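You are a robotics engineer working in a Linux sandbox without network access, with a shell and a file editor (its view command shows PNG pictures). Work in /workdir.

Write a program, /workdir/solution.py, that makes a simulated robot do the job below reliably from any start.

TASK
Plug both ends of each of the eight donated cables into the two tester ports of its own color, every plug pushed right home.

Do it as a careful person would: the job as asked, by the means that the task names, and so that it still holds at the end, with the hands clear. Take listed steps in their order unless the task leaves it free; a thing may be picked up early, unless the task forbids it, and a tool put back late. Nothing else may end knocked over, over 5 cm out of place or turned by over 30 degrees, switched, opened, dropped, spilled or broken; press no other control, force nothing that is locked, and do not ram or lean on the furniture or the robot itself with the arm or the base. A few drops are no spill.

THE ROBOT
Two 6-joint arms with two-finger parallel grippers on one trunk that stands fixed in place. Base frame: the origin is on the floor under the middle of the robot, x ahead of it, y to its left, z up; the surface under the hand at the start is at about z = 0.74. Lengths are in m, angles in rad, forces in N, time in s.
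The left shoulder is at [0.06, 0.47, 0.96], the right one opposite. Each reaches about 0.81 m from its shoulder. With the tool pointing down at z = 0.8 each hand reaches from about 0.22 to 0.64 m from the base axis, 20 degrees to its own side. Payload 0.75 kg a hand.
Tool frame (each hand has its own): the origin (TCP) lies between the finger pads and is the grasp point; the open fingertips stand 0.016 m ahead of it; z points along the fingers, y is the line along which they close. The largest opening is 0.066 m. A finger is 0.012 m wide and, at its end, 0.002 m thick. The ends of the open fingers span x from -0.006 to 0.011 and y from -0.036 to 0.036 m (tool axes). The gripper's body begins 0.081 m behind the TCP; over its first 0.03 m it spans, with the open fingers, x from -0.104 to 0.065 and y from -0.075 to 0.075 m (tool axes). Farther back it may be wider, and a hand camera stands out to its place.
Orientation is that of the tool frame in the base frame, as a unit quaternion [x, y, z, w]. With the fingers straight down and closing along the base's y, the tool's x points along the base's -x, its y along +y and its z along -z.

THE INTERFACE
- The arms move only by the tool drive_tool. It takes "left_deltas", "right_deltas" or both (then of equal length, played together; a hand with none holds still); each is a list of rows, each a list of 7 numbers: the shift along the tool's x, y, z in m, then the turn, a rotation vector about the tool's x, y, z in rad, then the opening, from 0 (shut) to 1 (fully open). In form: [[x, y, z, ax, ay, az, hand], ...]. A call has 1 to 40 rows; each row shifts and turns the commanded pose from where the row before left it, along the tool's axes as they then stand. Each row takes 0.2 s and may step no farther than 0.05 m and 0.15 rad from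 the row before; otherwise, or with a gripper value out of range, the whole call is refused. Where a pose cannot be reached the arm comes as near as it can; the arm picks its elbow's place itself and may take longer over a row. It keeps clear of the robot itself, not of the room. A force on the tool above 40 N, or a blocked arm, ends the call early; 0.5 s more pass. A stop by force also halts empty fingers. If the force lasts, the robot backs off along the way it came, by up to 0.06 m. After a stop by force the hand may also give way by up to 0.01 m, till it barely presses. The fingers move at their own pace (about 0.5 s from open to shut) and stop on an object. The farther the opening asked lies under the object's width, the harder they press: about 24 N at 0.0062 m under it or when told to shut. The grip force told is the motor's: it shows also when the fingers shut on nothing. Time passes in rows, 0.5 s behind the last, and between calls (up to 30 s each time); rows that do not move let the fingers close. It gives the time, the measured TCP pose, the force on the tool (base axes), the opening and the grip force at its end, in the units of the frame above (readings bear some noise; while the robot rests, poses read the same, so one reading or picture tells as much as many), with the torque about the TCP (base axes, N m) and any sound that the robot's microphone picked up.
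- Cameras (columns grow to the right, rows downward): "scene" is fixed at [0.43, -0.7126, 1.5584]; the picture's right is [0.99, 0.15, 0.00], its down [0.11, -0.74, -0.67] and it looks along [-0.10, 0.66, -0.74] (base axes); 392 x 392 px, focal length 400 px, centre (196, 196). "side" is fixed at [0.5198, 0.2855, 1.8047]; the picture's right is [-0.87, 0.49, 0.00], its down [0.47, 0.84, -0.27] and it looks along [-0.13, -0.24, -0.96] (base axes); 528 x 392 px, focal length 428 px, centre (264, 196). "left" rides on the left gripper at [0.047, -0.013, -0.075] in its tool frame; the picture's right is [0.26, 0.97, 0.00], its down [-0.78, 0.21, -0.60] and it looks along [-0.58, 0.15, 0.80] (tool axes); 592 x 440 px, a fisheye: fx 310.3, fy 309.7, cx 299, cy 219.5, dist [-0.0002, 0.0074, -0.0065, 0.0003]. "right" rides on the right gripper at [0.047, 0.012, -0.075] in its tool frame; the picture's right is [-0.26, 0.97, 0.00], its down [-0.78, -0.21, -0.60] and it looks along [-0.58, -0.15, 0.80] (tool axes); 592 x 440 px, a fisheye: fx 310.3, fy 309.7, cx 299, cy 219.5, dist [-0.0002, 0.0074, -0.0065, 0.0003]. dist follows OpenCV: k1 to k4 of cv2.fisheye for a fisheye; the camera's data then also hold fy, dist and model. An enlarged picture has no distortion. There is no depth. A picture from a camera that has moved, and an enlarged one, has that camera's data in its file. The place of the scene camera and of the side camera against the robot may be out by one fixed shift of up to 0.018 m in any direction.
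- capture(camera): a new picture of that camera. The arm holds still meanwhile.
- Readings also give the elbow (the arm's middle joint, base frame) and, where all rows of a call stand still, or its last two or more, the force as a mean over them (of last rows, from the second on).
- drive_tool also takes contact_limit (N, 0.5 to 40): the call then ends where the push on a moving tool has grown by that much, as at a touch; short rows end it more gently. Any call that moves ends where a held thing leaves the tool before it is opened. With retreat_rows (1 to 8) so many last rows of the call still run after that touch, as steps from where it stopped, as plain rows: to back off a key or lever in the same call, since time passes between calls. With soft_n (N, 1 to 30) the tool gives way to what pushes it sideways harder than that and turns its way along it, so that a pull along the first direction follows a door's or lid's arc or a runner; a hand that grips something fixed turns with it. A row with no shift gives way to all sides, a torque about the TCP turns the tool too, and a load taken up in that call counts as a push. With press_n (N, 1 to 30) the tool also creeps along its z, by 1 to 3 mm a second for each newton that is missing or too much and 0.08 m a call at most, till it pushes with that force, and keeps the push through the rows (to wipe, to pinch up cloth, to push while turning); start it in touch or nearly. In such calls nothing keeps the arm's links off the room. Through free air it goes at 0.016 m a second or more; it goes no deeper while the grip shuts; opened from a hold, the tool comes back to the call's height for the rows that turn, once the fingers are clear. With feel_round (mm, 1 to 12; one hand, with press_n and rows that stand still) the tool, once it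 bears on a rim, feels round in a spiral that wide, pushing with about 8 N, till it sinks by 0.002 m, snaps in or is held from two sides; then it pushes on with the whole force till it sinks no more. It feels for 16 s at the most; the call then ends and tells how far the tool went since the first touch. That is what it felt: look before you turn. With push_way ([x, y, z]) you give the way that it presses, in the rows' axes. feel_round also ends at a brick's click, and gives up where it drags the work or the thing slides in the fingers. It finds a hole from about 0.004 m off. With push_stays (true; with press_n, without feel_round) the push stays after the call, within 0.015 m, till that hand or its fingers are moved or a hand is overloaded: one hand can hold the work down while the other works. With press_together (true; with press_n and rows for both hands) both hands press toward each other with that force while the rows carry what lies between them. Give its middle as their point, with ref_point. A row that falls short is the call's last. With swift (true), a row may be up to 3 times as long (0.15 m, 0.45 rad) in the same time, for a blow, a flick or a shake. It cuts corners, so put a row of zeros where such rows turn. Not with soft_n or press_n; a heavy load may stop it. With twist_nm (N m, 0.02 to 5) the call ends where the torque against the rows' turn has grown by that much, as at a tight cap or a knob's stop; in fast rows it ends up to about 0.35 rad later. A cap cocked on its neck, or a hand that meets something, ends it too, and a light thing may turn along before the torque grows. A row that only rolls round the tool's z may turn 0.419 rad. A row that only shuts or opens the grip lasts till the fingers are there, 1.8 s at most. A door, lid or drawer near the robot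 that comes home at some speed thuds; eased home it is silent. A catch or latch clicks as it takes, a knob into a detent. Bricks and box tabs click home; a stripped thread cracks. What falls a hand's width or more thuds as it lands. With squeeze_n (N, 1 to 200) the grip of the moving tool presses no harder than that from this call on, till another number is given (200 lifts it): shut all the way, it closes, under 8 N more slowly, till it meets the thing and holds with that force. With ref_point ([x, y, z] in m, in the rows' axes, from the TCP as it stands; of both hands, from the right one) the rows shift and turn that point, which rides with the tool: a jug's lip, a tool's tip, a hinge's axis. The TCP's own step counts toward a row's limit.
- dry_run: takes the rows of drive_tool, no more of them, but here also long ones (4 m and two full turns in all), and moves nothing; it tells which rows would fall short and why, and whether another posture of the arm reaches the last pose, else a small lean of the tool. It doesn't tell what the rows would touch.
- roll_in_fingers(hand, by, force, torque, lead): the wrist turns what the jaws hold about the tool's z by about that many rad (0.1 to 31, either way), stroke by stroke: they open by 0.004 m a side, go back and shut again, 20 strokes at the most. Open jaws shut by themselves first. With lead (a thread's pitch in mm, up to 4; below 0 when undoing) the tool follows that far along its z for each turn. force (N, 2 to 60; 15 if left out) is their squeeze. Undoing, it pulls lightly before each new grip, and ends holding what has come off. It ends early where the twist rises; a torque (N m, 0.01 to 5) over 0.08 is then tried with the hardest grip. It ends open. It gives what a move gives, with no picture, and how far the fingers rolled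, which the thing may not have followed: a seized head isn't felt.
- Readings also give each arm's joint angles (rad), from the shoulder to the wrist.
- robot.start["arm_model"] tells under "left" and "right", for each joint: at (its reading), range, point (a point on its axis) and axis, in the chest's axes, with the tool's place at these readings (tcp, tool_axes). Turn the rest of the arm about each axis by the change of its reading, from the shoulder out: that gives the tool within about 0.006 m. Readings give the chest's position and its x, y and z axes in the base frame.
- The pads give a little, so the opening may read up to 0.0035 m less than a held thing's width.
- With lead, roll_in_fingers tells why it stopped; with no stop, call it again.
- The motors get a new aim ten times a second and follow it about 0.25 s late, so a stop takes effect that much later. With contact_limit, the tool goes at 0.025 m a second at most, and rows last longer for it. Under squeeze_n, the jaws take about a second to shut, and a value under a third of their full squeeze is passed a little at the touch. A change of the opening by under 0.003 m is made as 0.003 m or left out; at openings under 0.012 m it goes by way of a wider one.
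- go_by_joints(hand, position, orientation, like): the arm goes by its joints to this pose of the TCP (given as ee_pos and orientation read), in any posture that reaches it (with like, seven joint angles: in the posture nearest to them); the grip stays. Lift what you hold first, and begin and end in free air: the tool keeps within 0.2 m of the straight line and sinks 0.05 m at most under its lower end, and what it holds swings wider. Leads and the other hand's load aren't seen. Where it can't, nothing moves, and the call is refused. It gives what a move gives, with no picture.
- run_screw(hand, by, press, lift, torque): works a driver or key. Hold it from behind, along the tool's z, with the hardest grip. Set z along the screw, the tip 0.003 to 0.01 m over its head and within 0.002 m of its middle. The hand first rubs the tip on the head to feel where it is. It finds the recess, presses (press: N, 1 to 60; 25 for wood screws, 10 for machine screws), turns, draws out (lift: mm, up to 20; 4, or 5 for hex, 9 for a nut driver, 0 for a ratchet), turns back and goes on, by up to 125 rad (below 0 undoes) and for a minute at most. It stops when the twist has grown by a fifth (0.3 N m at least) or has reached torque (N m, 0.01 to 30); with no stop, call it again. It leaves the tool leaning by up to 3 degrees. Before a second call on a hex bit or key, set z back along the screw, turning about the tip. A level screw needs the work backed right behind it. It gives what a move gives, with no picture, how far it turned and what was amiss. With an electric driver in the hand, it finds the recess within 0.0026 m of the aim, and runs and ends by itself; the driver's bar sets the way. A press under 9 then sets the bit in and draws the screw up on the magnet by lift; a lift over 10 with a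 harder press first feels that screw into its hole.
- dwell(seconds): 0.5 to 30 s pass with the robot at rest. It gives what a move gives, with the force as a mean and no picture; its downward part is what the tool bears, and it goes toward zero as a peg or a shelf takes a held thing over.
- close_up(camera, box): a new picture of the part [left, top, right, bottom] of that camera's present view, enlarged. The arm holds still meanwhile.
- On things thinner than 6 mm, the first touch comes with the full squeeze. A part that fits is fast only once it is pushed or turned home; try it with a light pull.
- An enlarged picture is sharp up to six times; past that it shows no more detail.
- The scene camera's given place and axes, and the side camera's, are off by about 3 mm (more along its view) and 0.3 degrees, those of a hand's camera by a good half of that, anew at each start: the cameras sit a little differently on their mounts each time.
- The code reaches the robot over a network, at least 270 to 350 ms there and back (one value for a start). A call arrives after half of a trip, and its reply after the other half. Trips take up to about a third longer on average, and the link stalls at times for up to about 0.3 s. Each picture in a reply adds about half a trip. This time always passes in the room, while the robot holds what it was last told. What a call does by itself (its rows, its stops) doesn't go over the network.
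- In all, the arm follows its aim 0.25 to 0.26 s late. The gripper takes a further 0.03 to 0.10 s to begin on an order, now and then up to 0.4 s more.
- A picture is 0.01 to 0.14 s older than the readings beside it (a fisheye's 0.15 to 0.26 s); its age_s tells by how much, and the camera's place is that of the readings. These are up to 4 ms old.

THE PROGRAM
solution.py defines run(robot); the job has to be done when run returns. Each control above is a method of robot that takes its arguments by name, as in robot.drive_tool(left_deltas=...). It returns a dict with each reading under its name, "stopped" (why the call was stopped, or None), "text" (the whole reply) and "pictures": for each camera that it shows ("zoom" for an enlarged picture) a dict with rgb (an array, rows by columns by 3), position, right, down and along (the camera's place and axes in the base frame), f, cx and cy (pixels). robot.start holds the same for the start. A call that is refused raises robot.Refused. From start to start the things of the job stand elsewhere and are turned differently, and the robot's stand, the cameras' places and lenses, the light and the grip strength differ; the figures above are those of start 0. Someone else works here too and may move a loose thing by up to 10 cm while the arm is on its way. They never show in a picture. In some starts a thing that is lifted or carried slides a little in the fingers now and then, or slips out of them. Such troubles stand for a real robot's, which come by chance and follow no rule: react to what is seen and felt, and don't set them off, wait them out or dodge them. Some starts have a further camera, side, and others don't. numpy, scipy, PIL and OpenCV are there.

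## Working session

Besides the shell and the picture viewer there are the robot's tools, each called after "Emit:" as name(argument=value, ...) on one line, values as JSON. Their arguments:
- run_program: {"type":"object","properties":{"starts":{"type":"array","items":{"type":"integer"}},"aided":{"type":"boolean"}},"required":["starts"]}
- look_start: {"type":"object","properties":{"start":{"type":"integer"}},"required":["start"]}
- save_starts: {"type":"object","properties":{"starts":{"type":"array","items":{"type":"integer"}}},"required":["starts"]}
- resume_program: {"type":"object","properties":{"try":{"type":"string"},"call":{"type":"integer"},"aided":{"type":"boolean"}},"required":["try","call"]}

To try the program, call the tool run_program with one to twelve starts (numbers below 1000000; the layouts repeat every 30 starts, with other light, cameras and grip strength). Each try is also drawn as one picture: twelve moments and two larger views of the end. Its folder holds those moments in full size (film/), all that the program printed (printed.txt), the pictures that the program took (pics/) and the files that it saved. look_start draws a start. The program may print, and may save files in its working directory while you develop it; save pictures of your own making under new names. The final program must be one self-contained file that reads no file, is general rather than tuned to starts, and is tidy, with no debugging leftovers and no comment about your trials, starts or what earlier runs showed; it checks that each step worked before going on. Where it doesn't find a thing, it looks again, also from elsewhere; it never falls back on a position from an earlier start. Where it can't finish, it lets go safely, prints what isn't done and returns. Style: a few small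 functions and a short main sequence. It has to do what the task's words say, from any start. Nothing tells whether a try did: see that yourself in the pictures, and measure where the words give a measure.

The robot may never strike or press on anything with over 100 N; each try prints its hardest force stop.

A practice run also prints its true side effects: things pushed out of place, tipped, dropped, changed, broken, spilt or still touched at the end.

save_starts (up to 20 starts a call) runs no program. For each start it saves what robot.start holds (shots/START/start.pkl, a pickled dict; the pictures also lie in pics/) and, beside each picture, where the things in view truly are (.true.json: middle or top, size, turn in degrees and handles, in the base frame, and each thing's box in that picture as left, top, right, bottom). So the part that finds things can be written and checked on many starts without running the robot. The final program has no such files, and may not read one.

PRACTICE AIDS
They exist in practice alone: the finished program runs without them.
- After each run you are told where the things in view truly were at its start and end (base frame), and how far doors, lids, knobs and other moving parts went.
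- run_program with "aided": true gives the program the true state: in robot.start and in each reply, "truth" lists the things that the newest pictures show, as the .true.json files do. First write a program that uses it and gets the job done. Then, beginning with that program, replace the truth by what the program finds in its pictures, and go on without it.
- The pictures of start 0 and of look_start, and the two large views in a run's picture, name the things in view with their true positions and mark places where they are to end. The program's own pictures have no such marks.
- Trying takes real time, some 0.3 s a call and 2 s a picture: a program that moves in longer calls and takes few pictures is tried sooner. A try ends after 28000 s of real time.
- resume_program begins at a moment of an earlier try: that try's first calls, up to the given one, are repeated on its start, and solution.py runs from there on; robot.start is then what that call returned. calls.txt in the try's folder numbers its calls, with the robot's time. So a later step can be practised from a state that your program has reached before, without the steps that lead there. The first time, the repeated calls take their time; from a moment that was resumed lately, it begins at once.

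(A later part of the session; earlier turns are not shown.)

```bash
cd /workdir && cat src/b_tester.py src/c_kin.py src/c_plug.py
```

```text
# ---------------------------------------------------------------- the tester

def face_edges():
    """Points on the face's printed edges, their bright-to-dark directions and the colour of the bright side."""
    rows = []

    def rectangle(y, half, sign, colour, corner):
        for side in (-1, 1):
            rows.extend((y + t, PORT_Z + side * half[1], 0, side * sign, colour)
                        for t in np.arange(corner - half[0], half[0] - corner + 1e-4, 0.0035))
            rows.extend((y + side * half[0], PORT_Z + t, side * sign, 0, colour)
                        for t in np.arange(corner - half[1], half[1] - corner + 1e-4, 0.0025))

    for colour in range(8):
        rectangle(panel_y(colour), PANEL_HALF, 1, colour, 0.0057)
        for side in (-1, 1):
            rectangle(panel_y(colour) + side * PORT_OFFSET, BEZEL_HALF, -1, colour, 0.0039)
    for y in np.arange(-0.37, 0.371, 0.005):
        rows += [(y, FACE_BOTTOM, 0, 1, GREY), (y, FACE_TOP, 0, -1, GREY)]
    rows = np.array(rows)
    flat = np.zeros((len(rows), 1))
    colours = np.where(rows[:, 4] == WHITE, GREY, rows[:, 4]).astype(int)
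    return np.hstack([flat, rows[:, :2]]), np.hstack([flat, rows[:, 2:4]]), colours


FACE_POINTS, FACE_NORMALS, FACE_COLOURS = face_edges()


def match_face(view, reach):
    """Looks up to reach pixels either side of each model edge for the real one."""
    pixels = view.project(FACE_POINTS)
    along = view.project(FACE_POINTS + 1e-4 * np.cross(FACE_NORMALS, (1, 0, 0))) - pixels
    across = view.project(FACE_POINTS + 1e-4 * FACE_NORMALS) - pixels
    normals = unit(along[:, ::-1] * (1, -1))
    scale = np.sum(normals * across, axis=1) * 10
    normals *= np.sign(scale)[:, None]
    index = np.flatnonzero(view.inside(pixels, 4) & (abs(scale) > 0.3))
    if not len(index):
        return index, np.zeros((0, 2)), np.zeros((0, 2))
    offsets = np.arange(-reach - 4, reach + 4.1, 0.5)
    profile = view.sample(pixels[index, None] + normals[index, None] * offsets[:, None])
    value = profile.max(2)
    strength, place = find_steps(value, 3)
    bright, dark = np.roll(value, 5, 1), np.roll(value, -5, 1)
    labels = np.roll(classify(profile), 5, 1)
    strength *= (labels == FACE_COLOURS[index, None]) & (bright > 1.4 * dark) & (dark > 0.02)
    strength *= abs(offsets) <= reach
    best = np.argmax(np.minimum(strength, 0.1) * (1 - 0.3 * abs(offsets) / reach) + 0.02 * strength, axis=1)
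    rows = np.arange(len(index))
    found = strength[rows, best] > 0.03
    index, shift = index[found], offsets[0] + 0.5 * place[rows, best][found]
    return index, pixels[index] + normals[index] * shift[:, None], normals[index]


def snap_face(view, reach):
    """Turns the view by up to reach pixels so that the panels' colours lie inside their model edges."""
    panel = abs(FACE_POINTS[:, 2] - PORT_Z) < 0.03
    bright = view.project((FACE_POINTS - 0.0025 * FACE_NORMALS)[panel])
    dark = view.project((FACE_POINTS + 0.0025 * FACE_NORMALS)[panel])
    seen = view.inside(bright, -reach) & (np.linalg.norm(bright - dark, axis=1) > 1.5)
    labels = np.pad(classify(view.rgb), 3 * reach + 200, constant_values=DARK)
    shifts = np.stack(np.meshgrid(*[np.arange(-reach, reach + 1, 2)] * 2), -1).reshape(-1, 2)

    def shows(pixels):
        at = np.clip(np.rint(pixels[seen]), -2 * reach - 190, view.size + 2 * reach + 190).astype(int)
        at = at[None] + shifts[:, None] + 3 * reach + 200
        return labels[at[..., 1], at[..., 0]] == FACE_COLOURS[panel][seen]

    score = (shows(bright) & ~shows(dark)) @ np.where(FACE_COLOURS[panel][seen] == GREY, 0.4, 1)
    du, dv = shifts[np.argmax(score * (1 - 0.2 * np.linalg.norm(shifts, axis=1) / reach))] / view.focal
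    view.pose = view.pose @ twist([0, 0, 0, dv, -du, 0])


def track_face(view, expected, prior, reaches):
    """Fits the view's pose to the face, as a step from the expected pose.

    Gives the step, its covariance, and how many coloured edge points agree with it.
    """
    step, doubt, agree = untwist(inverse(expected) @ view.pose), prior, 0
    for reach in reaches:
        index, pixels, normals = match_face(view, reach)
        if len(index) < 12:
            return step, prior, 0

        def residuals(x):
            return np.sum((view.project(FACE_POINTS[index], expected @ twist(x)) - pixels) * normals, axis=1)

        step, doubt = robust_fit(residuals, prior, max(0.25 * reach, 0.7), step)
        view.pose = expected @ twist(step)
        agree = np.sum((abs(residuals(step)) < 0.8) & (FACE_COLOURS[index] != GREY))
    return step, doubt, agree


def search_tester(view):
    """Candidate poses of the tester in the base frame, best first, from the colours of its panels and top strips."""
    points, colours = [], []
    for colour in (c for c in range(8) if c != WHITE):
        y = panel_y(colour)
        points += [(0, y + dy, PORT_Z + dz) for dy, dz in ((0, 0), (-0.03, 0.014), (0.03, -0.014))]
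        points += [(0.016, y + dy, FACE_TOP) for dy in (-0.03, 0, 0.03)]
        colours += [colour] * 6
    labels = classify(view.rgb)
    maps = np.array([cv2.GaussianBlur((labels == c).astype(np.float32), (0, 0), 2.5) for c in range(8)])
    maps = np.minimum(maps, 0.5)
    shifts = np.stack(np.meshgrid(np.arange(0.36, 0.76, 0.007), np.arange(-0.3, 0.3, 0.01),
                                  TABLE_Z + np.array([-0.02, 0, 0.02])), -1).reshape(-1, 3)
    found = []
    for yaw in np.radians(np.arange(-24, 25, 3)):
        pixels = view.project((np.array(points) @ turn("z", yaw).T)[None] + shifts[:, None])
        column, row = np.moveaxis(np.clip(np.rint(pixels), 0, view.size - 1).astype(int), -1, 0)
        score = (maps[colours, row, column] * view.inside(pixels)).sum(1)
        found.append((score.max(), pose(shifts[score.argmax()], turn("z", yaw))))
    return [where for _, where in sorted(found, key=lambda item: -item[0])[:4]]


def locate_tester(view):
    """Sets the view's pose with no prior knowledge; gives the number of edge points that agree."""
    results = []
    for where in search_tester(view):
        view.pose = inverse(where) @ view.read
        agree = track_face(view, view.pose, spread([0.02] * 3, [0.05] * 3), (8, 6, 4, 3, 2, 2))[2]
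        results.append((agree, view.pose))
    agree, view.pose = max(results, key=lambda item: item[0])
    return agree


# ---------------------------------------------------------------- kinematics

class Chain:
    """The six moving joints of an arm, in the base frame."""

    def __init__(self, start, side):
        model = start["arm_model"][side]
        self.used = [i for i, axis in enumerate(model["axis"]) if np.any(axis)]
        chest = pose(start["chest position"], np.array(start["chest axes"]).T)
        self.home, self.limits = np.array(model["at"])[self.used], np.array(model["range"])[self.used]
        self.axes = unit(np.array(model["axis"])[self.used] @ chest[:3, :3].T)
        self.points = carry(chest, np.array(model["point"])[self.used])
        self.tool = chest @ pose(model["tcp"], Rotation.from_matrix(np.array(model["tool_axes"]).T).as_matrix())

    def forward(self, angles):
        """The tool's pose and its Jacobian (shift, then turn, in base axes)."""
        moved, axes, points = np.eye(4), [], []
        turns = Rotation.from_rotvec(self.axes * (angles - self.home)[:, None]).as_matrix()
        for axis, point, rotation in zip(self.axes, self.points, turns):
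            axes.append(moved[:3, :3] @ axis)
            points.append(carry(moved, point))
            moved = moved @ pose(point - rotation @ point, rotation)
        tool = moved @ self.tool
        return tool, np.vstack([np.cross(axes, tool[:3, 3] - points).T, np.transpose(axes)])

    def solve(self, target, angles):
        """Joint angles near the given ones for a tool pose, and how far they miss it."""
        for _ in range(25):
            tool, jac = self.forward(angles)
            error = np.r_[target[:3, 3] - tool[:3, 3], Rotation.from_matrix(target[:3, :3] @ tool[:3, :3].T).as_rotvec()]
            miss = np.linalg.norm(error * (1, 1, 1, 0.2, 0.2, 0.2))
            if miss < 2e-6:
                break
            step = np.linalg.solve(jac.T @ jac + 1e-5 * np.eye(6), jac.T @ error)
            angles = np.clip(angles + step * min(1, 0.4 / max(abs(step).max(), 1e-9)), *self.limits.T)
        return angles, miss


class Calibration:
    """Learns, from every picture of the tester, how an arm's readings are off.

    The errors are the base's place in the tester's frame, an offset of each joint and the camera's seat.
    """

    def __init__(self, chain, view):
        self.chain, self.base = chain, view.pose @ inverse(view.read)
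        self.errors = np.zeros(18)
        self.doubt = spread([0.04] * 3, [0.1] * 3, [0.015, 0.015, 0.015, 0.06, 0.04, 0.04], [0.0017] * 3, [0.003] * 3)

    def origin(self):
        return self.base @ twist(self.errors[:6])

    def tool(self, angles, errors=None):
        """Where the tool truly stands, in the tester's frame, at these joint readings."""
        errors = self.errors if errors is None else errors
        return self.base @ twist(errors[:6]) @ self.chain.forward(angles + errors[6:12])[0]

    def angles(self, tool, near):
        """The joint readings that put the tool there, and how far they miss it."""
        angles, miss = self.chain.solve(inverse(self.origin()) @ tool, near + self.errors[6:12])
        return angles - self.errors[6:12], miss

    def camera(self, view, angles, errors=None):
        errors = self.errors if errors is None else errors
        return self.tool(angles, errors) @ twist(errors[12:]) @ inverse(self.chain.forward(angles)[0]) @ view.read

    def learn(self, view, angles):
        """Sets the view's pose, from the tester's face if it shows; tells whether it did."""
        self.doubt[6:12, 6:12] += spread([0.0002] * 6)
        view.pose = expected = self.camera(view, angles)
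        _, jac = slopes(lambda x: untwist(inverse(expected) @ self.camera(view, angles, x)), self.errors)
        prior = jac @ self.doubt @ jac.T + spread([0.0004] * 3, [0.0015] * 3)
        for search in (np.trace(prior[:3, :3]) > 0.003 ** 2, True):
            view.pose = expected
            if search:
                snap_face(view, 50)
            step, doubt, agree = track_face(view, expected, prior, (10, 6, 4, 3, 2, 2) if search else (5, 3, 2))
            self.last = (agree, step, step @ np.linalg.solve(prior, step))
            if agree >= 25 and step @ np.linalg.solve(prior, step) < 60:
                gain = self.doubt @ jac.T @ np.linalg.inv(prior)
                self.errors = self.errors + gain @ step
                self.doubt = self.doubt - gain @ (prior - doubt) @ gain.T
                return True
        view.pose = expected
        return False


# ---------------------------------------------------------------- plugs

Kind = namedtuple("Kind", "name round width height tip")
USB_A = Kind("USB-A", False, 0.017, 0.0109, 0.009)
USB_C = Kind("USB-C", False, 0.014, 0.0102, 0.006)
NETWORK = Kind("network", False, 0.015, 0.0138, 0.013)
VIDEO = Kind("video", False, 0.021, 0.0118, 0.009)
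SMALL_JACK = Kind("small jack", True, 0.0122, 0.0122, 0.014)
LARGE_JACK = Kind("large jack", True, 0.0147, 0.0147, 0.030)
BARREL = Kind("barrel", True, 0.0128, 0.0128, 0.010)
PORT_KINDS = ((USB_A, USB_C), (NETWORK,) * 2, (SMALL_JACK,) * 2, (VIDEO,) * 2,
              (LARGE_JACK,) * 2, (USB_C,) * 2, (BARREL,) * 2, (USB_A, BARREL))
HALF_BODY, SLEEVE_LENGTH, CORNER = 0.014, 0.012, 0.0019


def ring(x, radius, count=32):
    angles = np.arange(count) * 2 * np.pi / count
    return np.c_[np.full(count, x), radius * np.cos(angles), radius * np.sin(angles)]


def body_points(kind):
    """Points whose hull is the plug's body; the origin is its middle, x points to the tip."""
    core = np.array([HALF_BODY, kind.width / 2, kind.height / 2]) - CORNER
    if kind.round:
        front = [ring(core[0] + CORNER * np.sin(a), core[1] + CORNER * np.cos(a)) for a in np.linspace(0, np.pi / 2, 4)]
        return np.vstack(front + [ring(-0.0123, kind.width / 2), ring(-HALF_BODY, core[1])])
    eighth = unit(np.array([(i, j, 4 - i - j) for i in range(5) for j in range(5 - i)], float))
    signs = np.array([(i, j, k) for i in (-1, 1) for j in (-1, 1) for k in (-1, 1)])
    return ((core + CORNER * eighth)[None] * signs[:, None]).reshape(-1, 3)


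SLEEVE = np.vstack([ring(-HALF_BODY, 0.0044, 12), ring(-HALF_BODY - SLEEVE_LENGTH, 0.0028, 12)])


def outline(view, kind, where, count=120):
    """Evenly spaced points of the body's silhouette: in the plug's frame, in the picture, and their outward normals."""
    points = body_points(kind)
    pixels = view.project(carry(where, points))
    hull = cv2.convexHull(pixels.astype(np.float32), returnPoints=False)[:, 0]
    hull = np.r_[hull, hull[0]]
    sides = np.diff(pixels[hull], axis=0)
    run = np.r_[0, np.cumsum(np.linalg.norm(sides, axis=1))]
    at = (np.arange(count) + 0.5) * run[-1] / count
    points = np.transpose([np.interp(at, run, axis) for axis in points[hull].T])
    normals = unit(sides[np.searchsorted(run, at) - 1][:, ::-1] * (1, -1))
    pixels = view.project(carry(where, points))
    normals *= np.sign(np.sum(normals * (pixels - pixels.mean(0)), axis=1))[:, None]
    sleeve = cv2.convexHull(view.project(carry(where, SLEEVE)).astype(np.float32))
    free = np.array([cv2.pointPolygonTest(sleeve, (float(u), float(v)), True) < -0.008 * run[-1] for u, v in pixels])
    keep = free & view.inside(pixels, 3)
    return points[keep], pixels[keep], normals[keep]


def colour_signal(rgb, colour):
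    """How strongly each pixel shows the given cable colour."""
    if colour == WHITE:
        return 2 * rgb.min(-1) - rgb.max(-1)
    pure = cv2.cvtColor(np.float32([[[HUES[colour], 1, 1]]]), cv2.COLOR_HSV2RGB)[0, 0]
    axis = unit(pure - pure.mean())
    chroma = rgb - rgb.mean(-1, keepdims=True)
    along = chroma @ axis
    return along - 2 * np.maximum(abs(chroma @ np.cross(axis, unit(np.ones(3)))) - 0.15 * along, 0)


def match_outline(view, colour, kind, where, reach, part):
    """Finds the body's real edge within reach (m) of each silhouette point of that part: all, ends or rear."""
    points, pixels, normals = outline(view, kind, where)
    if part != "all":
        across = unit(view.project(carry(where, points + (0, 1e-4, 0))) - pixels)
        clear = (points[:, 0] < -0.009) | (abs(np.sum(across * normals, axis=1)) < 0.5 if part == "ends" else points[:, 0] < -0.004)
        points, pixels, normals = points[clear], pixels[clear], normals[clear]
    if not len(points):
        return points, pixels, normals
    per_metre = view.focal[0] / np.linalg.norm(where[:3, 3] - view.pose[:3, 3])
    pace = max(0.5, per_metre * reach / 25)
    reach, width = max(reach * per_metre, 2), int(np.clip(2.5 / pace, 2, 4))
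    offsets = np.arange(-reach - (width + 2) * pace, reach + (width + 2.5) * pace, pace)
    signal = colour_signal(view.sample(pixels[:, None] + normals[:, None] * offsets[:, None]), colour)
    strength, place = find_steps(ndimage.gaussian_filter1d(signal, 0.7 / pace, axis=1), width)
    level = np.percentile(signal[:, 0], 70)
    if colour != WHITE:
        strength *= np.roll(signal, -2 * width, 1) < 0.6 * np.roll(signal, 2 * width, 1)
    best, rows = np.argmax(strength * (1 - 0.4 * abs(offsets) / reach), axis=1), np.arange(len(points))
    found = strength[rows, best] > max(0.025, (0.05 if colour == WHITE else 0.15) * level)
    shift = offsets[0] + pace * place[rows, best]
    return points[found], (pixels + normals * shift[:, None])[found], normals[found]


def fit_plug(views, colour, kind, where, slack, reaches, part="all", pivot=0.0):
    """Moves a plug's pose, within slack (its own axes), onto its silhouettes; gives the pose and the share that agrees.

    It turns about the point at pivot on its axis. A seventh unknown lets the silhouette swell or shrink a little,
    as it does with light and blur.
    """
    step, share, hinge = np.zeros(7), 0.0, pose(pivot * np.eye(3)[0])
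    scales = [view.focal[0] / distance(where, view.pose) for view in views]

    def moved(x):
        return where @ hinge @ twist(x) @ inverse(hinge)

    def residuals(x):
        return np.hstack([np.sum((view.project(carry(moved(x), points)) - pixels) * normals, axis=1) / scale + x[6]
                          for view, scale, (points, pixels, normals) in zip(views, scales, edges)])

    for reach in reaches:
        edges = [match_outline(view, colour, kind, moved(step), reach, part) for view in views]
        if sum(len(points) for points, _, _ in edges) < 12:
            return where, 0.0
        step, _ = robust_fit(residuals, spread(slack, 5e-5), max(0.2 * reach, 0.7 / min(scales)), step)
        share = np.sum(abs(residuals(step)) < max(0.0003, 0.8 / min(scales))) / 120 / len(views)
    return moved(step), share
```

```bash
cd /workdir && cat src/c_spot.py src/e_plan.py; cat tools/sum.py tools/desync.py; ls runs | tail -20
```

```text
# ---------------------------------------------------------------- the table from above

class TableMap:
    """What a view shows on the table, as colour labels on a millimetre grid; rows run along x, columns along y."""

    ORIGIN, SHAPE = np.array([-0.42, -0.56]), (460, 1120)

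    def __init__(self, view):
        x, y = np.indices(self.SHAPE) * 0.001 + self.ORIGIN[:, None, None]
        pixels = view.project(np.dstack([x, y, np.full(self.SHAPE, 0.006)]))
        rgb = view.sample(pixels)
        self.labels = classify(rgb)
        self.seen = view.inside(pixels) & ((x < -0.006) | (abs(y) > FACE_HALF_LENGTH + 0.01))
        light = cv2.GaussianBlur(rgb.min(2), (0, 0), 0.7)
        plain = ndimage.binary_erosion((self.labels == GREY) & self.seen, iterations=2)
        unshaded = cv2.morphologyEx(np.where(plain, light, 1), cv2.MORPH_CLOSE, np.ones((9, 9)))
        table = cv2.morphologyEx(unshaded, cv2.MORPH_OPEN, np.ones((41, 41)))
        self.labels[(self.labels == GREY) & (light > 1.13 * table + 0.01)] = WHITE
        chroma = np.ptp(rgb, axis=2)
        self.labels[(self.labels == PINK) & (chroma < 0.5 * cv2.dilate(chroma, np.ones((5, 5))))] = GREY
        self.labels[~self.seen] = DARK
        self.things = self.labels < DARK

    def cells(self, points):
        return np.clip(np.rint((points[..., :2] - self.ORIGIN) * 1000), 0, np.array(self.SHAPE) - 1).astype(int)

    def erase(self, view, points):
        """Takes the hull of these points, as the view shows it, out of things."""
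        corners = self.cells(view.hit(view.project(points), 0.006))[:, ::-1].astype(np.int32)
        mask = cv2.fillConvexPoly(np.zeros(self.SHAPE, np.uint8), cv2.convexHull(corners), 1)
        self.things &= ~ndimage.binary_dilation(mask, iterations=2)

    def read(self, grid, points):
        return grid[tuple(np.moveaxis(self.cells(points), -1, 0))]


def patch(x_range, y_range, mirror=False):
    points = np.mgrid[x_range[0]:x_range[1] + 0.1:2, y_range[0]:y_range[1] + 0.1:2].reshape(2, -1).T / 1000
    return np.vstack([points, points * (1, -1)]) if mirror else points


def spot_plugs(table, colour):
    """Rough poses of this colour's plugs, each with its score, best first."""
    gaps = ndimage.label(table.labels != colour)[0]
    mine = ((gaps == 0) | (np.bincount(gaps.ravel()) < 400)[gaps]).astype(np.float32)
    bulk = cv2.GaussianBlur(mine, (0, 0), 4)
    evidence = cv2.GaussianBlur(np.maximum(mine, 0.3 * (table.labels < DARK), dtype=np.float32), (0, 0), 0.8)
    half = 500 * max(kind.width for kind in PORT_KINDS[colour])
    core = 500 * min(kind.width for kind in PORT_KINDS[colour]) // 1 - 1
    parts = ((patch((-11, 11), (-core, core)), 1), (patch((-11, 11), (half + 2, half + 4), True), -0.5),
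             (patch((-24, -16), (-1, 1)), 0.3), (patch((-26, -19), (6, 8), True), -0.3),
             (patch((16, 20), (-4, 4)), -0.4))
    points = np.vstack([part for part, _ in parts])
    weights = np.hstack([np.full(len(part), weight / len(part)) for part, weight in parts])
    yaws, shifts = np.radians(np.arange(-180, 180, 7.5)), np.mgrid[-9:10:1.5, -9:10:1.5].reshape(2, -1).T / 1000
    turned = np.array([points @ turn("z", yaw)[:2, :2].T for yaw in yaws])
    peaks = np.argwhere((bulk > 0.5) & (bulk == cv2.dilate(bulk, np.ones((11, 11)))))
    lumpy = bulk - cv2.GaussianBlur(mine, (0, 0), 14)
    found = []
    for peak in peaks[np.argsort(-lumpy[tuple(peaks.T)])][:10] * 0.001 + table.ORIGIN:
        score = table.read(evidence, peak + shifts[:, None, None] + turned) @ weights - 0.15 * np.maximum(abs(yaws) - 1.9, 0)
        shift, yaw = np.unravel_index(score.argmax(), score.shape)
        found.append((score.max(), pose([*(peak + shifts[shift]), 0.006], turn("z", yaws[yaw]))))
    kept = []
    for score, where in sorted(found, key=lambda item: -item[0]):
        if score > 0.7 and where[0, 3] > TABLE_EDGE and all(distance(where, other) > 0.012 for _, other in kept):
            kept.append((score, where))
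    return kept


# ---------------------------------------------------------------- planning

Plug = namedtuple("Plug", "colour kind where")
Port = namedtuple("Port", "colour side")
TILTS = np.radians(np.arange(10, 46, 5))
ALL_TILTS = np.radians([-30, -20, -10, 0, 7, 15, 22, 30, 40])
ON_BODY, ON_SLEEVE = -0.002, -HALF_BODY - 0.007
LANE_HALF, LOOP_X, BACK_X = 0.05, -0.19, -0.215
HARDEST = 90


def ports_of(colour):
    return [Port(colour, 1), Port(colour, -1)]


def port_pose(port):
    return pose([0, panel_y(port.colour) + port.side * PORT_OFFSET, PORT_Z])


def port_kind(port):
    return PORT_KINDS[port.colour][port.side < 0]


def seated(port, depth=None, roll=0.0, yaw=0.0, droop=0.0):
    """The pose of a port's plug with its tip this deep in; right home if no depth is given."""
    tip = port_kind(port).tip
    return (port_pose(port) @ twist([0, 0, 0, 0, -droop, yaw])
            @ pose([(tip if depth is None else depth) - tip - HALF_BODY, 0, 0], turn("x", roll)))


def tip_of(where, port):
    """Where the tip of a plug is, from the mouth of its port."""
    return carry(inverse(port_pose(port)) @ where, [HALF_BODY + port_kind(port).tip, 0, 0])


def heading(where):
    return np.arctan2(where[1, 0], where[0, 0])


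def top_up(where, kind):
    """The pose, rolled about the plug's axis so that its z leaves the side that is most nearly on top."""
    roll = np.arctan2(where[2, 1], where[2, 2])
    return where @ pose(rotation=turn("x", -roll if kind.round else -np.pi / 2 * round(roll / (np.pi / 2))))


def hold(tilt, along=ON_BODY):
    """The tool's pose in the frame of a plug that lies between the pads."""
    return tool_pose([along, 0, 0], 0, tilt) @ pose(-PAD)


def grip_pose(where, tilt, along=ON_BODY):
    tool = where @ hold(tilt, along)
    return shifted(tool, where[:3, 2] / where[2, 2] * max(0, 0.0015 - carry(tool, FINGER_TIPS)[:, 2].min()))


def in_lane(points, colour):
    """Whether a plug there would lie under this colour's cable once that is plugged in."""
    return (abs(points[..., 1] - panel_y(colour)) < LANE_HALF) & (points[..., 0] > LOOP_X)


def sweeps(plug, other):
    """Whether this plug's cable would drag the other plug along on its way to its lane."""
    way = panel_y(plug.colour) - plug.where[1, 3]
    ahead, aside, _ = carry(inverse(plug.where), other.where[:3, 3])
    return (abs(way) > 0.06 and other.where[0, 3] > LOOP_X and ahead < 0.03 and np.sign(way) * aside > -0.008
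            and way * (panel_y(plug.colour) - other.where[1, 3]) > 0 and abs(heading(plug.where)) < 1.2)


def port_efforts(hand, port, holding=hold):
    """For each tilt of the fingers, the least effort of pushing the plug in and the roll that gives it."""
    rolls = np.radians([0, -12, 12, -24, 24] if port_kind(port).round or holding is not hold else [0])
    return [min((hand.effort(seated(port, None, roll) @ holding(tilt)) + 6 * abs(roll) + 3 * abs(tilt - 0.4), roll)
                for roll in rolls) for tilt in TILTS]


def grip_effort(hand, where, tilt, along=ON_BODY):
    """The effort of holding a plug on the table; more, the deeper the fingers' flanks reach into the plugs that are in."""
    tool = grip_pose(where, tilt, along)
    points = [port_pose(port)[:3, 3] - x * FORWARD for port in hand.filled for x in np.linspace(0.005, 0.07, 8)]
    x, y, z = carry(inverse(tool), np.reshape(points, (-1, 3))).T
    return hand.effort(tool) + 3000 * np.minimum(0.031 - 0.42 * z - abs(y), 0.02 - 0.35 * z - abs(x - 0.002)).max(initial=0)


def can_carry(hand, where, place, tilt, along=ON_BODY):
    """Whether the arm keeps a good posture while it turns a plug from one pose to the other."""
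    shares = np.linspace(0, 1, int(abs(heading(inverse(where) @ place)) / 0.35) + 2)[1:-1]
    return all(hand.effort(at_height(between(where, place, share), 0.02) @ hold(tilt, along)) < np.inf for share in shares)


def plan_insertion(hand, where, port):
    """The effort, tilt and roll with which this hand best takes a plug and pushes it in."""
    options = sorted((max(effort, 0.75 * grip_effort(hand, where, tilt)) + 0.2 * effort, tilt, roll)
                     for tilt, (effort, roll) in zip(TILTS, hand.efforts[port]) if effort < np.inf)
    return next((option for option in options if option[0] < np.inf and can_carry(hand, where, seated(port, -0.045), option[1])),
                (np.inf, 0, 0))


def skewed(where, skew):
    """The pose, turned by skew toward the straight ahead."""
    return pose(where[:3, 3], turn("z", -np.sign(heading(where)) * skew) @ where[:3, :3])


def plan_handling(hand, where, place=None, along=ON_BODY):
    """The effort, tilt and skew with which this hand best takes a plug and lays it down at place.

    Fingers that stand askew turn the plug as they shut.
    """
    laying = [0 if place is None else grip_effort(hand, place, tilt, along) for tilt in ALL_TILTS]
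    options = sorted((max(grip_effort(hand, skewed(where, skew), tilt, along), 1.5 * other - 15) + 3 * abs(tilt - 0.2) + 40 * skew, tilt, skew)
                     for skew in (0, 0.4, 0.8) for tilt, other in zip(ALL_TILTS, laying) if other < np.inf)
    return next(((effort, tilt, skew) for effort, tilt, skew in options
                 if effort < HARDEST and (place is None or can_carry(hand, skewed(where, skew), place, tilt, along))), (HARDEST, 0, 0))


def half_width(kind, along):
    return 0.0045 if along < -HALF_BODY else kind.width / 2


def finger_gaps(table, plug, along):
    """How much of the table is free on the left and on the right of a plug, where the fingers come down."""
    gaps = np.arange(0.0015, 0.0121, 0.0005)
    x, y = np.meshgrid(along + np.linspace(-0.007, 0.006, 14), half_width(plug.kind, along) + gaps)
    taken = [table.read(table.things, carry(plug.where, np.dstack([x, side * y, 0 * x]))).mean(1) > 0.2 for side in (1, -1)]
    return np.array([gaps[np.argmax(np.r_[row[:-1], True])] for row in taken])


def plan_grip(table, plug, jammed):
    """The place along a plug where the fingers have the most room; on its sleeve only if its body is hemmed in."""
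    costs = {ON_BODY: 0, -0.005: 0.4, 0.001: 0.4, -0.008: 1, ON_SLEEVE: -100 if jammed else 7}
    for along in costs:
        gaps = finger_gaps(table, plug, along)
        costs[along] += np.sum((500 * np.maximum(0.0085 - gaps, 0)) ** 2 + 15 * (gaps < 0.005))
    return min(costs, key=costs.get)
import sys,glob,re
from collections import Counter
tot=Counter()
for d in sorted(glob.glob('/workdir/runs/%s*'%sys.argv[1])):
    L=open(d+'/printed.txt').read().splitlines(); call=0; col=''; ev=[]; c=Counter()
    for l in L:
        m=re.search(r'^(\w+) t=\d+ call (\d+) real (\d+)',l)
        if m: col,call,real=m.group(1),int(m.group(2)),int(m.group(3))
        if 'SETBACK' in l: ev.append("%s@%d:%s"%(col[:3],call,l.split('SETBACK ')[1][:34])); tot[l.split('SETBACK ')[1][:30]]+=1
        if 'MIRAGE' in l: ev.append("%s@%d:mirage"%(col[:3],call)); tot['mirage']+=1
        for k in ('clear','spread','wait'):
            if l.startswith(' '+k): c[k]+=1
        if l.startswith('  to '): c['moves']+=1
        if l.startswith('  insert'): c['insert']+=1
        if l.startswith('  press width'): c['press']+=1
        if l.startswith('  push') and l.endswith('SNAP'): c['snap']+=1
    nd=[re.sub(r'Not done: the (\w+) plug in the (\w).*',r'\1-\2',l) for l in L if l.startswith('Not done')]
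    print(d[-7:],"real",real,[l for l in L if l.startswith('cpu')],dict(c),"NOT DONE" if nd else "OK",*nd)
    if len(sys.argv)<3:
        out=[]
        for e in ev:
            if out and out[-1][0].split(':',1)[1]==e.split(':',1)[1] and out[-1][0][:3]==e[:3]: out[-1][1]+=1
            else: out.append([e,1])
        print("     ","; ".join(e+(" x%d"%n if n>1 else "") for e,n in out))
print(tot)
import sys; sys.path[:0]=['/workdir','/workdir/tools']
from drives import *
import glob
n=0; hi=[]
for pre in sys.argv[1:]:
  for run in sorted(glob.glob('/workdir/runs/%s*'%pre)):
    run=run.split('/')[-1]
    try: L=log_of(run)
    except Exception as e: print(run,e); continue
    D=L['drives']
    for p,d in zip(D,D[1:]):
        if p['side']==d['side'] and 'soft_n' in d['options'] and 'soft_n' in p['options'] and d['call']==p['call']+1:
            f0,f1=np.linalg.norm(p['wrench'][:3]),np.linalg.norm(d['wrench'][:3])
            l0,l1=np.linalg.norm((p['aim']-p['angles'])*STIFFNESS),np.linalg.norm((d['aim']-d['angles'])*STIFFNESS)
            if f0>28: hi.append(f0)
            if f0>15 and f1<0.45*f0 and l1>0.8*l0 and not d['stopped']:
                print(run,d['call'],'F',np.round(p['wrench'][:3]),'->',np.round(d['wrench'][:3]),'lag %.1f %.1f'%(l0,l1),'dt %.1f'%(d['t']-p['t']),d['rows'],fmt(d['pose'])[:3],d['snapped'])
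print(len(hi),np.histogram(hi,[28,30,32,34,36,38,40,50])[0])
030_start42
030_start44
030_start49
030_start51
030_start52
030_start54
030_start56
030_start57
031_start46
031_start47
031_start48
031_start50
031_start53
031_start55
031_start66
031_start74
031_start81
031_start84
031_start86
031_start87
```

```bash
cd /workdir && ls /tmp/*.py /tmp/*.pkl; cat /tmp/sub.py; cat tools/whites.py; cat /tmp/t9.py; cat /tmp/t4.py | head -60
```

```text
/tmp/a.py
/tmp/b.py
/tmp/e1.py
/tmp/inspects.pkl
/tmp/ports_030.pkl
/tmp/ports_031.pkl
/tmp/ports_all.pkl
/tmp/poses.pkl
/tmp/spot_exp.py
/tmp/sub.py
/tmp/t1.py
/tmp/t2.py
/tmp/t3.py
/tmp/t4.py
/tmp/t5.py
/tmp/t6.py
/tmp/t7.py
/tmp/t8.py
/tmp/t9.py
/tmp/wh.pkl
/tmp/wr.pkl
def sub(path, old, new, count=1):
    s=open(path).read()
    assert s.count(old)>=1, (path, old)
    assert count!=1 or s.count(old)==1, (path, old, s.count(old))
    open(path,'w').write(s.replace(old,new))
import sys; sys.path[:0]=['/workdir','/workdir/tools']
from dev import *
import core, glob
out=[]
for pre in sys.argv[1:]:
  for run in sorted(glob.glob('/workdir/runs/%s*'%pre)):
    run=run.split('/')[-1]
    try: P=pictures(run)
    except Exception as e: print(run,e); continue
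    keys=list(P)
    for i,n in enumerate(keys):
        f,e=P[n]
        if e['kind']=='look_at' and e['args'][1]==0.036 and 'draw' in e:
            kind,where,_=e['draw'][0]
            v=view_of((f,e)); px=v.project(where[:3,3])
            if not v.inside(px): continue
            lab=core.classify(v.rgb)[int(px[1])-3:int(px[1])+4,int(px[0])-3:int(px[0])+4]
            c=np.bincount(lab.ravel()).argmax(); c=5 if c>=8 else c
            if kind not in core.PORT_KINDS[c]: continue
            nxt=P[keys[i+1]][1] if i+1<len(keys) else None
            out.append(dict(run=run,call=n,f=f,e=e,colour=int(c),kind=kind,where=where,point=e['args'][0]))
pickle.dump(out,open('/tmp/inspects.pkl','wb'))
print(len(out),np.bincount([o['colour'] for o in out]))
import sys; sys.path[:0]=['/workdir','/workdir/tools']
from dev import *
from core import *
np.set_printoptions(precision=1,suppress=True,linewidth=200)
R=pickle.load(open('/tmp/ports_031.pkl','rb'))+pickle.load(open('/tmp/ports_030.pkl','rb'))
last={}
for r in R: last[r['run'],r['port']]=r
def short(w,port): return 1000*(carry(w,[HALF_BODY,0,0])[0])
steps=[]
for r in R:
    v=view_of((r['f'],r['e'])); port=Port(*r['port'])
    step,_,agree=track_face(v,v.pose,spread([0.0005]*3,[0.002]*3),(8,4,3)); steps.append(np.r_[1000*step,agree])
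    w,s=fit_plug([v],port.colour,port_kind(port),r['w'],LEVEL_IN_PORT,(0.0015,0.001),'rear',HALF_BODY); r['w3']=w
    r['w4'],r['s4']=fit_plug([v],port.colour,port_kind(port),w,[0.003,0.0002,0.0002,0.001,0.03,0.05],(0.0015,0.001),'ends',HALF_BODY)
print(np.percentile(steps,[5,50,95],axis=0))
for port in PORTS:
    L=[r for k,r in last.items() if k[1]==tuple(port)]
    print(COLOURS[port.colour],port.side,*[np.percentile([short(r[k],port) for r in L],[0,10,50,90,100]) for k in('w2','w3','w4')],'pitch',np.percentile([fmt(r['w4'])[4] for r in L],[0,50,100]))
pickle.dump(R,open('/tmp/ports_all.pkl','wb'))
for r in R:
    port=Port(*r['port'])
    if short(r['w4'],port)<-0.6 or short(r['w'],port)<-1.7: print(r['run'],r['n'],r['port'],np.array([short(r[k],port) for k in ('w','w2','w3','w4')]),fmt(r['w4'])[4:],'%.2f'%r['s4'])
import sys; sys.path[:0]=['/workdir','/workdir/tools']
from dev import *
import core, io, contextlib, glob
from core import *
np.set_printoptions(precision=2,suppress=True,linewidth=200)
src=open('/workdir/core.py').read()
a=src.index('def match_outline('); b=src.index('def fit_plug(')
CFG={'lev':0.6}
core.CFG=CFG
exec(src[a:b].replace("> 0.6 * level","> CFG['lev'] * level"),core.__dict__)
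H=[];Pp=[]
for pre in ('027','030','031'):
  for run in sorted(glob.glob('/workdir/runs/%s*'%pre)):
    run=run.split('/')[-1]; P=pictures(run); L=log_of(run); D={d['call']:d for d in L['drives']}
    for n,(f,e) in P.items():
        if e['kind']=='look_at' and e['args'][1]==0.03 and 'draw' in e:
            d=[D[k] for k in range(n+1,n+4) if k in D]
            prev=[D[k] for k in range(n-3,n) if k in D][-1]
            if d and d[0]['plug'] is not None and d[0]['plug'].colour==5:
                H.append((run,n,f,e,prev['plug'] is None))
        if e['kind']=='look_at' and e['args'][1]==0.05 and abs(e['args'][0][1]-panel_y(5))<0.001: Pp.append((run,n,f,e))
print(len(H),len(Pp))
pickle.dump((H,Pp),open('/tmp/wh.pkl','wb'))
R={}
for lev in (0.6,0.3,0):
    CFG['lev']=lev; out=[]
    for run,n,f,e,first in H:
        v=view_of((f,e)); expected=e['draw'][1][1]
        fit=lambda s,sl: fit_plug([v],5,USB_C,s,sl,FINE,'ends')
        where,share=fit(expected,JUST_TAKEN if first else FIRM)
        if share<0.25 or distance(where,expected)>0.002:
            where, share = best([(where, share + 0.02)] + [fit(expected @ twist([x, 0, 0, 0, pitch, 0]), SLID) for x in (0, -0.004, 0.004, -0.008, 0.008) for pitch in (0, -0.25, 0.25)])
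        out.append((share,where,first))
    R[lev]=out
    for first in (True,False):
        s=np.array([o[0] for o in out if o[2]==first]); print(lev,first,len(s),np.percentile(s,[2,10,25,50,75]),flush=True)
pickle.dump(R,open('/tmp/wr.pkl','wb'))
d=np.array([fmt(inverse(a[1])@b[1]) for a,b in zip(R[0.6],R[0.3])]); print(np.percentile(d,[5,25,50,75,95],axis=0))
```

```bash
cd /workdir && grep -rn "commanded pose is now" runs/*/printed.txt | head -5; grep -rn "commanded pose" runs/031_start53/calls.txt | head; sed -n 430,440p runs/031_start53/calls.txt | cut -c1-400; nproc; free -g
```

```text
runs/008_start0/printed.txt:58:go stopped in row 7 (left hand): the force on the tool passed its limit at 55 N (the readings are from after the stop); the commanded pose is now the measured one err [-11.52  -5.58  -3.31 -26.56  -1.21 -51.16] F [-4.4  2.7  3.6] w 0.0659 0.1
runs/013_start2/printed.txt:4:(20, 0, 0) [ 2.61 -0.97  0.66 -1.02  0.08  0.74] [-3.8  1.8  1.5] stopped in row 16 (left hand): the force on the tool passed its limit at 50 N (the readings are from after the stop); the commanded pose is now the measured one
runs/013_start2/printed.txt:16:(20, 0, 0) [ 2.13 -0.8  -0.6   0.39  0.21 -1.2 ] [-11.   -2.7   6.6] stopped in row 4 (right hand): the force on the tool passed its limit at 52 N (the readings are from after the stop); the commanded pose is now the measured one
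runs/014_start2/printed.txt:26:  f=18.2 [17.7  0.  -0.   0.   0.1 -0.2] [-4.  3.  2.] ['stops so far: 1, the hardest at 40 N', 'stopped in row 3 (left hand): the force on the tool passed its limit at 40 N (the readings are from after the stop); the commanded pose is now the mea']
runs/014_start2/printed.txt:116:  f=16.9 [20.9 -0.5  0.5 -0.1  0.1 -0.2] [ 5. -5.  0.] ['stops so far: 2, the hardest at 40 N', 'stopped in row 4 (left hand): the force on the tool passed its limit at 40 N (the readings are from after the stop); the commanded pose is now the mea']
430 663.9 s drive_tool
431 665.2 s drive_tool
432 666.6 s drive_tool
433 668.1 s drive_tool
434 670.0 s drive_tool
435 671.5 s drive_tool
436 672.9 s drive_tool
437 674.3 s drive_tool
438 675.5 s drive_tool
439 680.2 s drive_tool
440 681.8 s drive_tool
2
               total        used        free      shared  buff/cache   available
Mem:               3           0           3           0           0           3
Swap:              0           0           0
```

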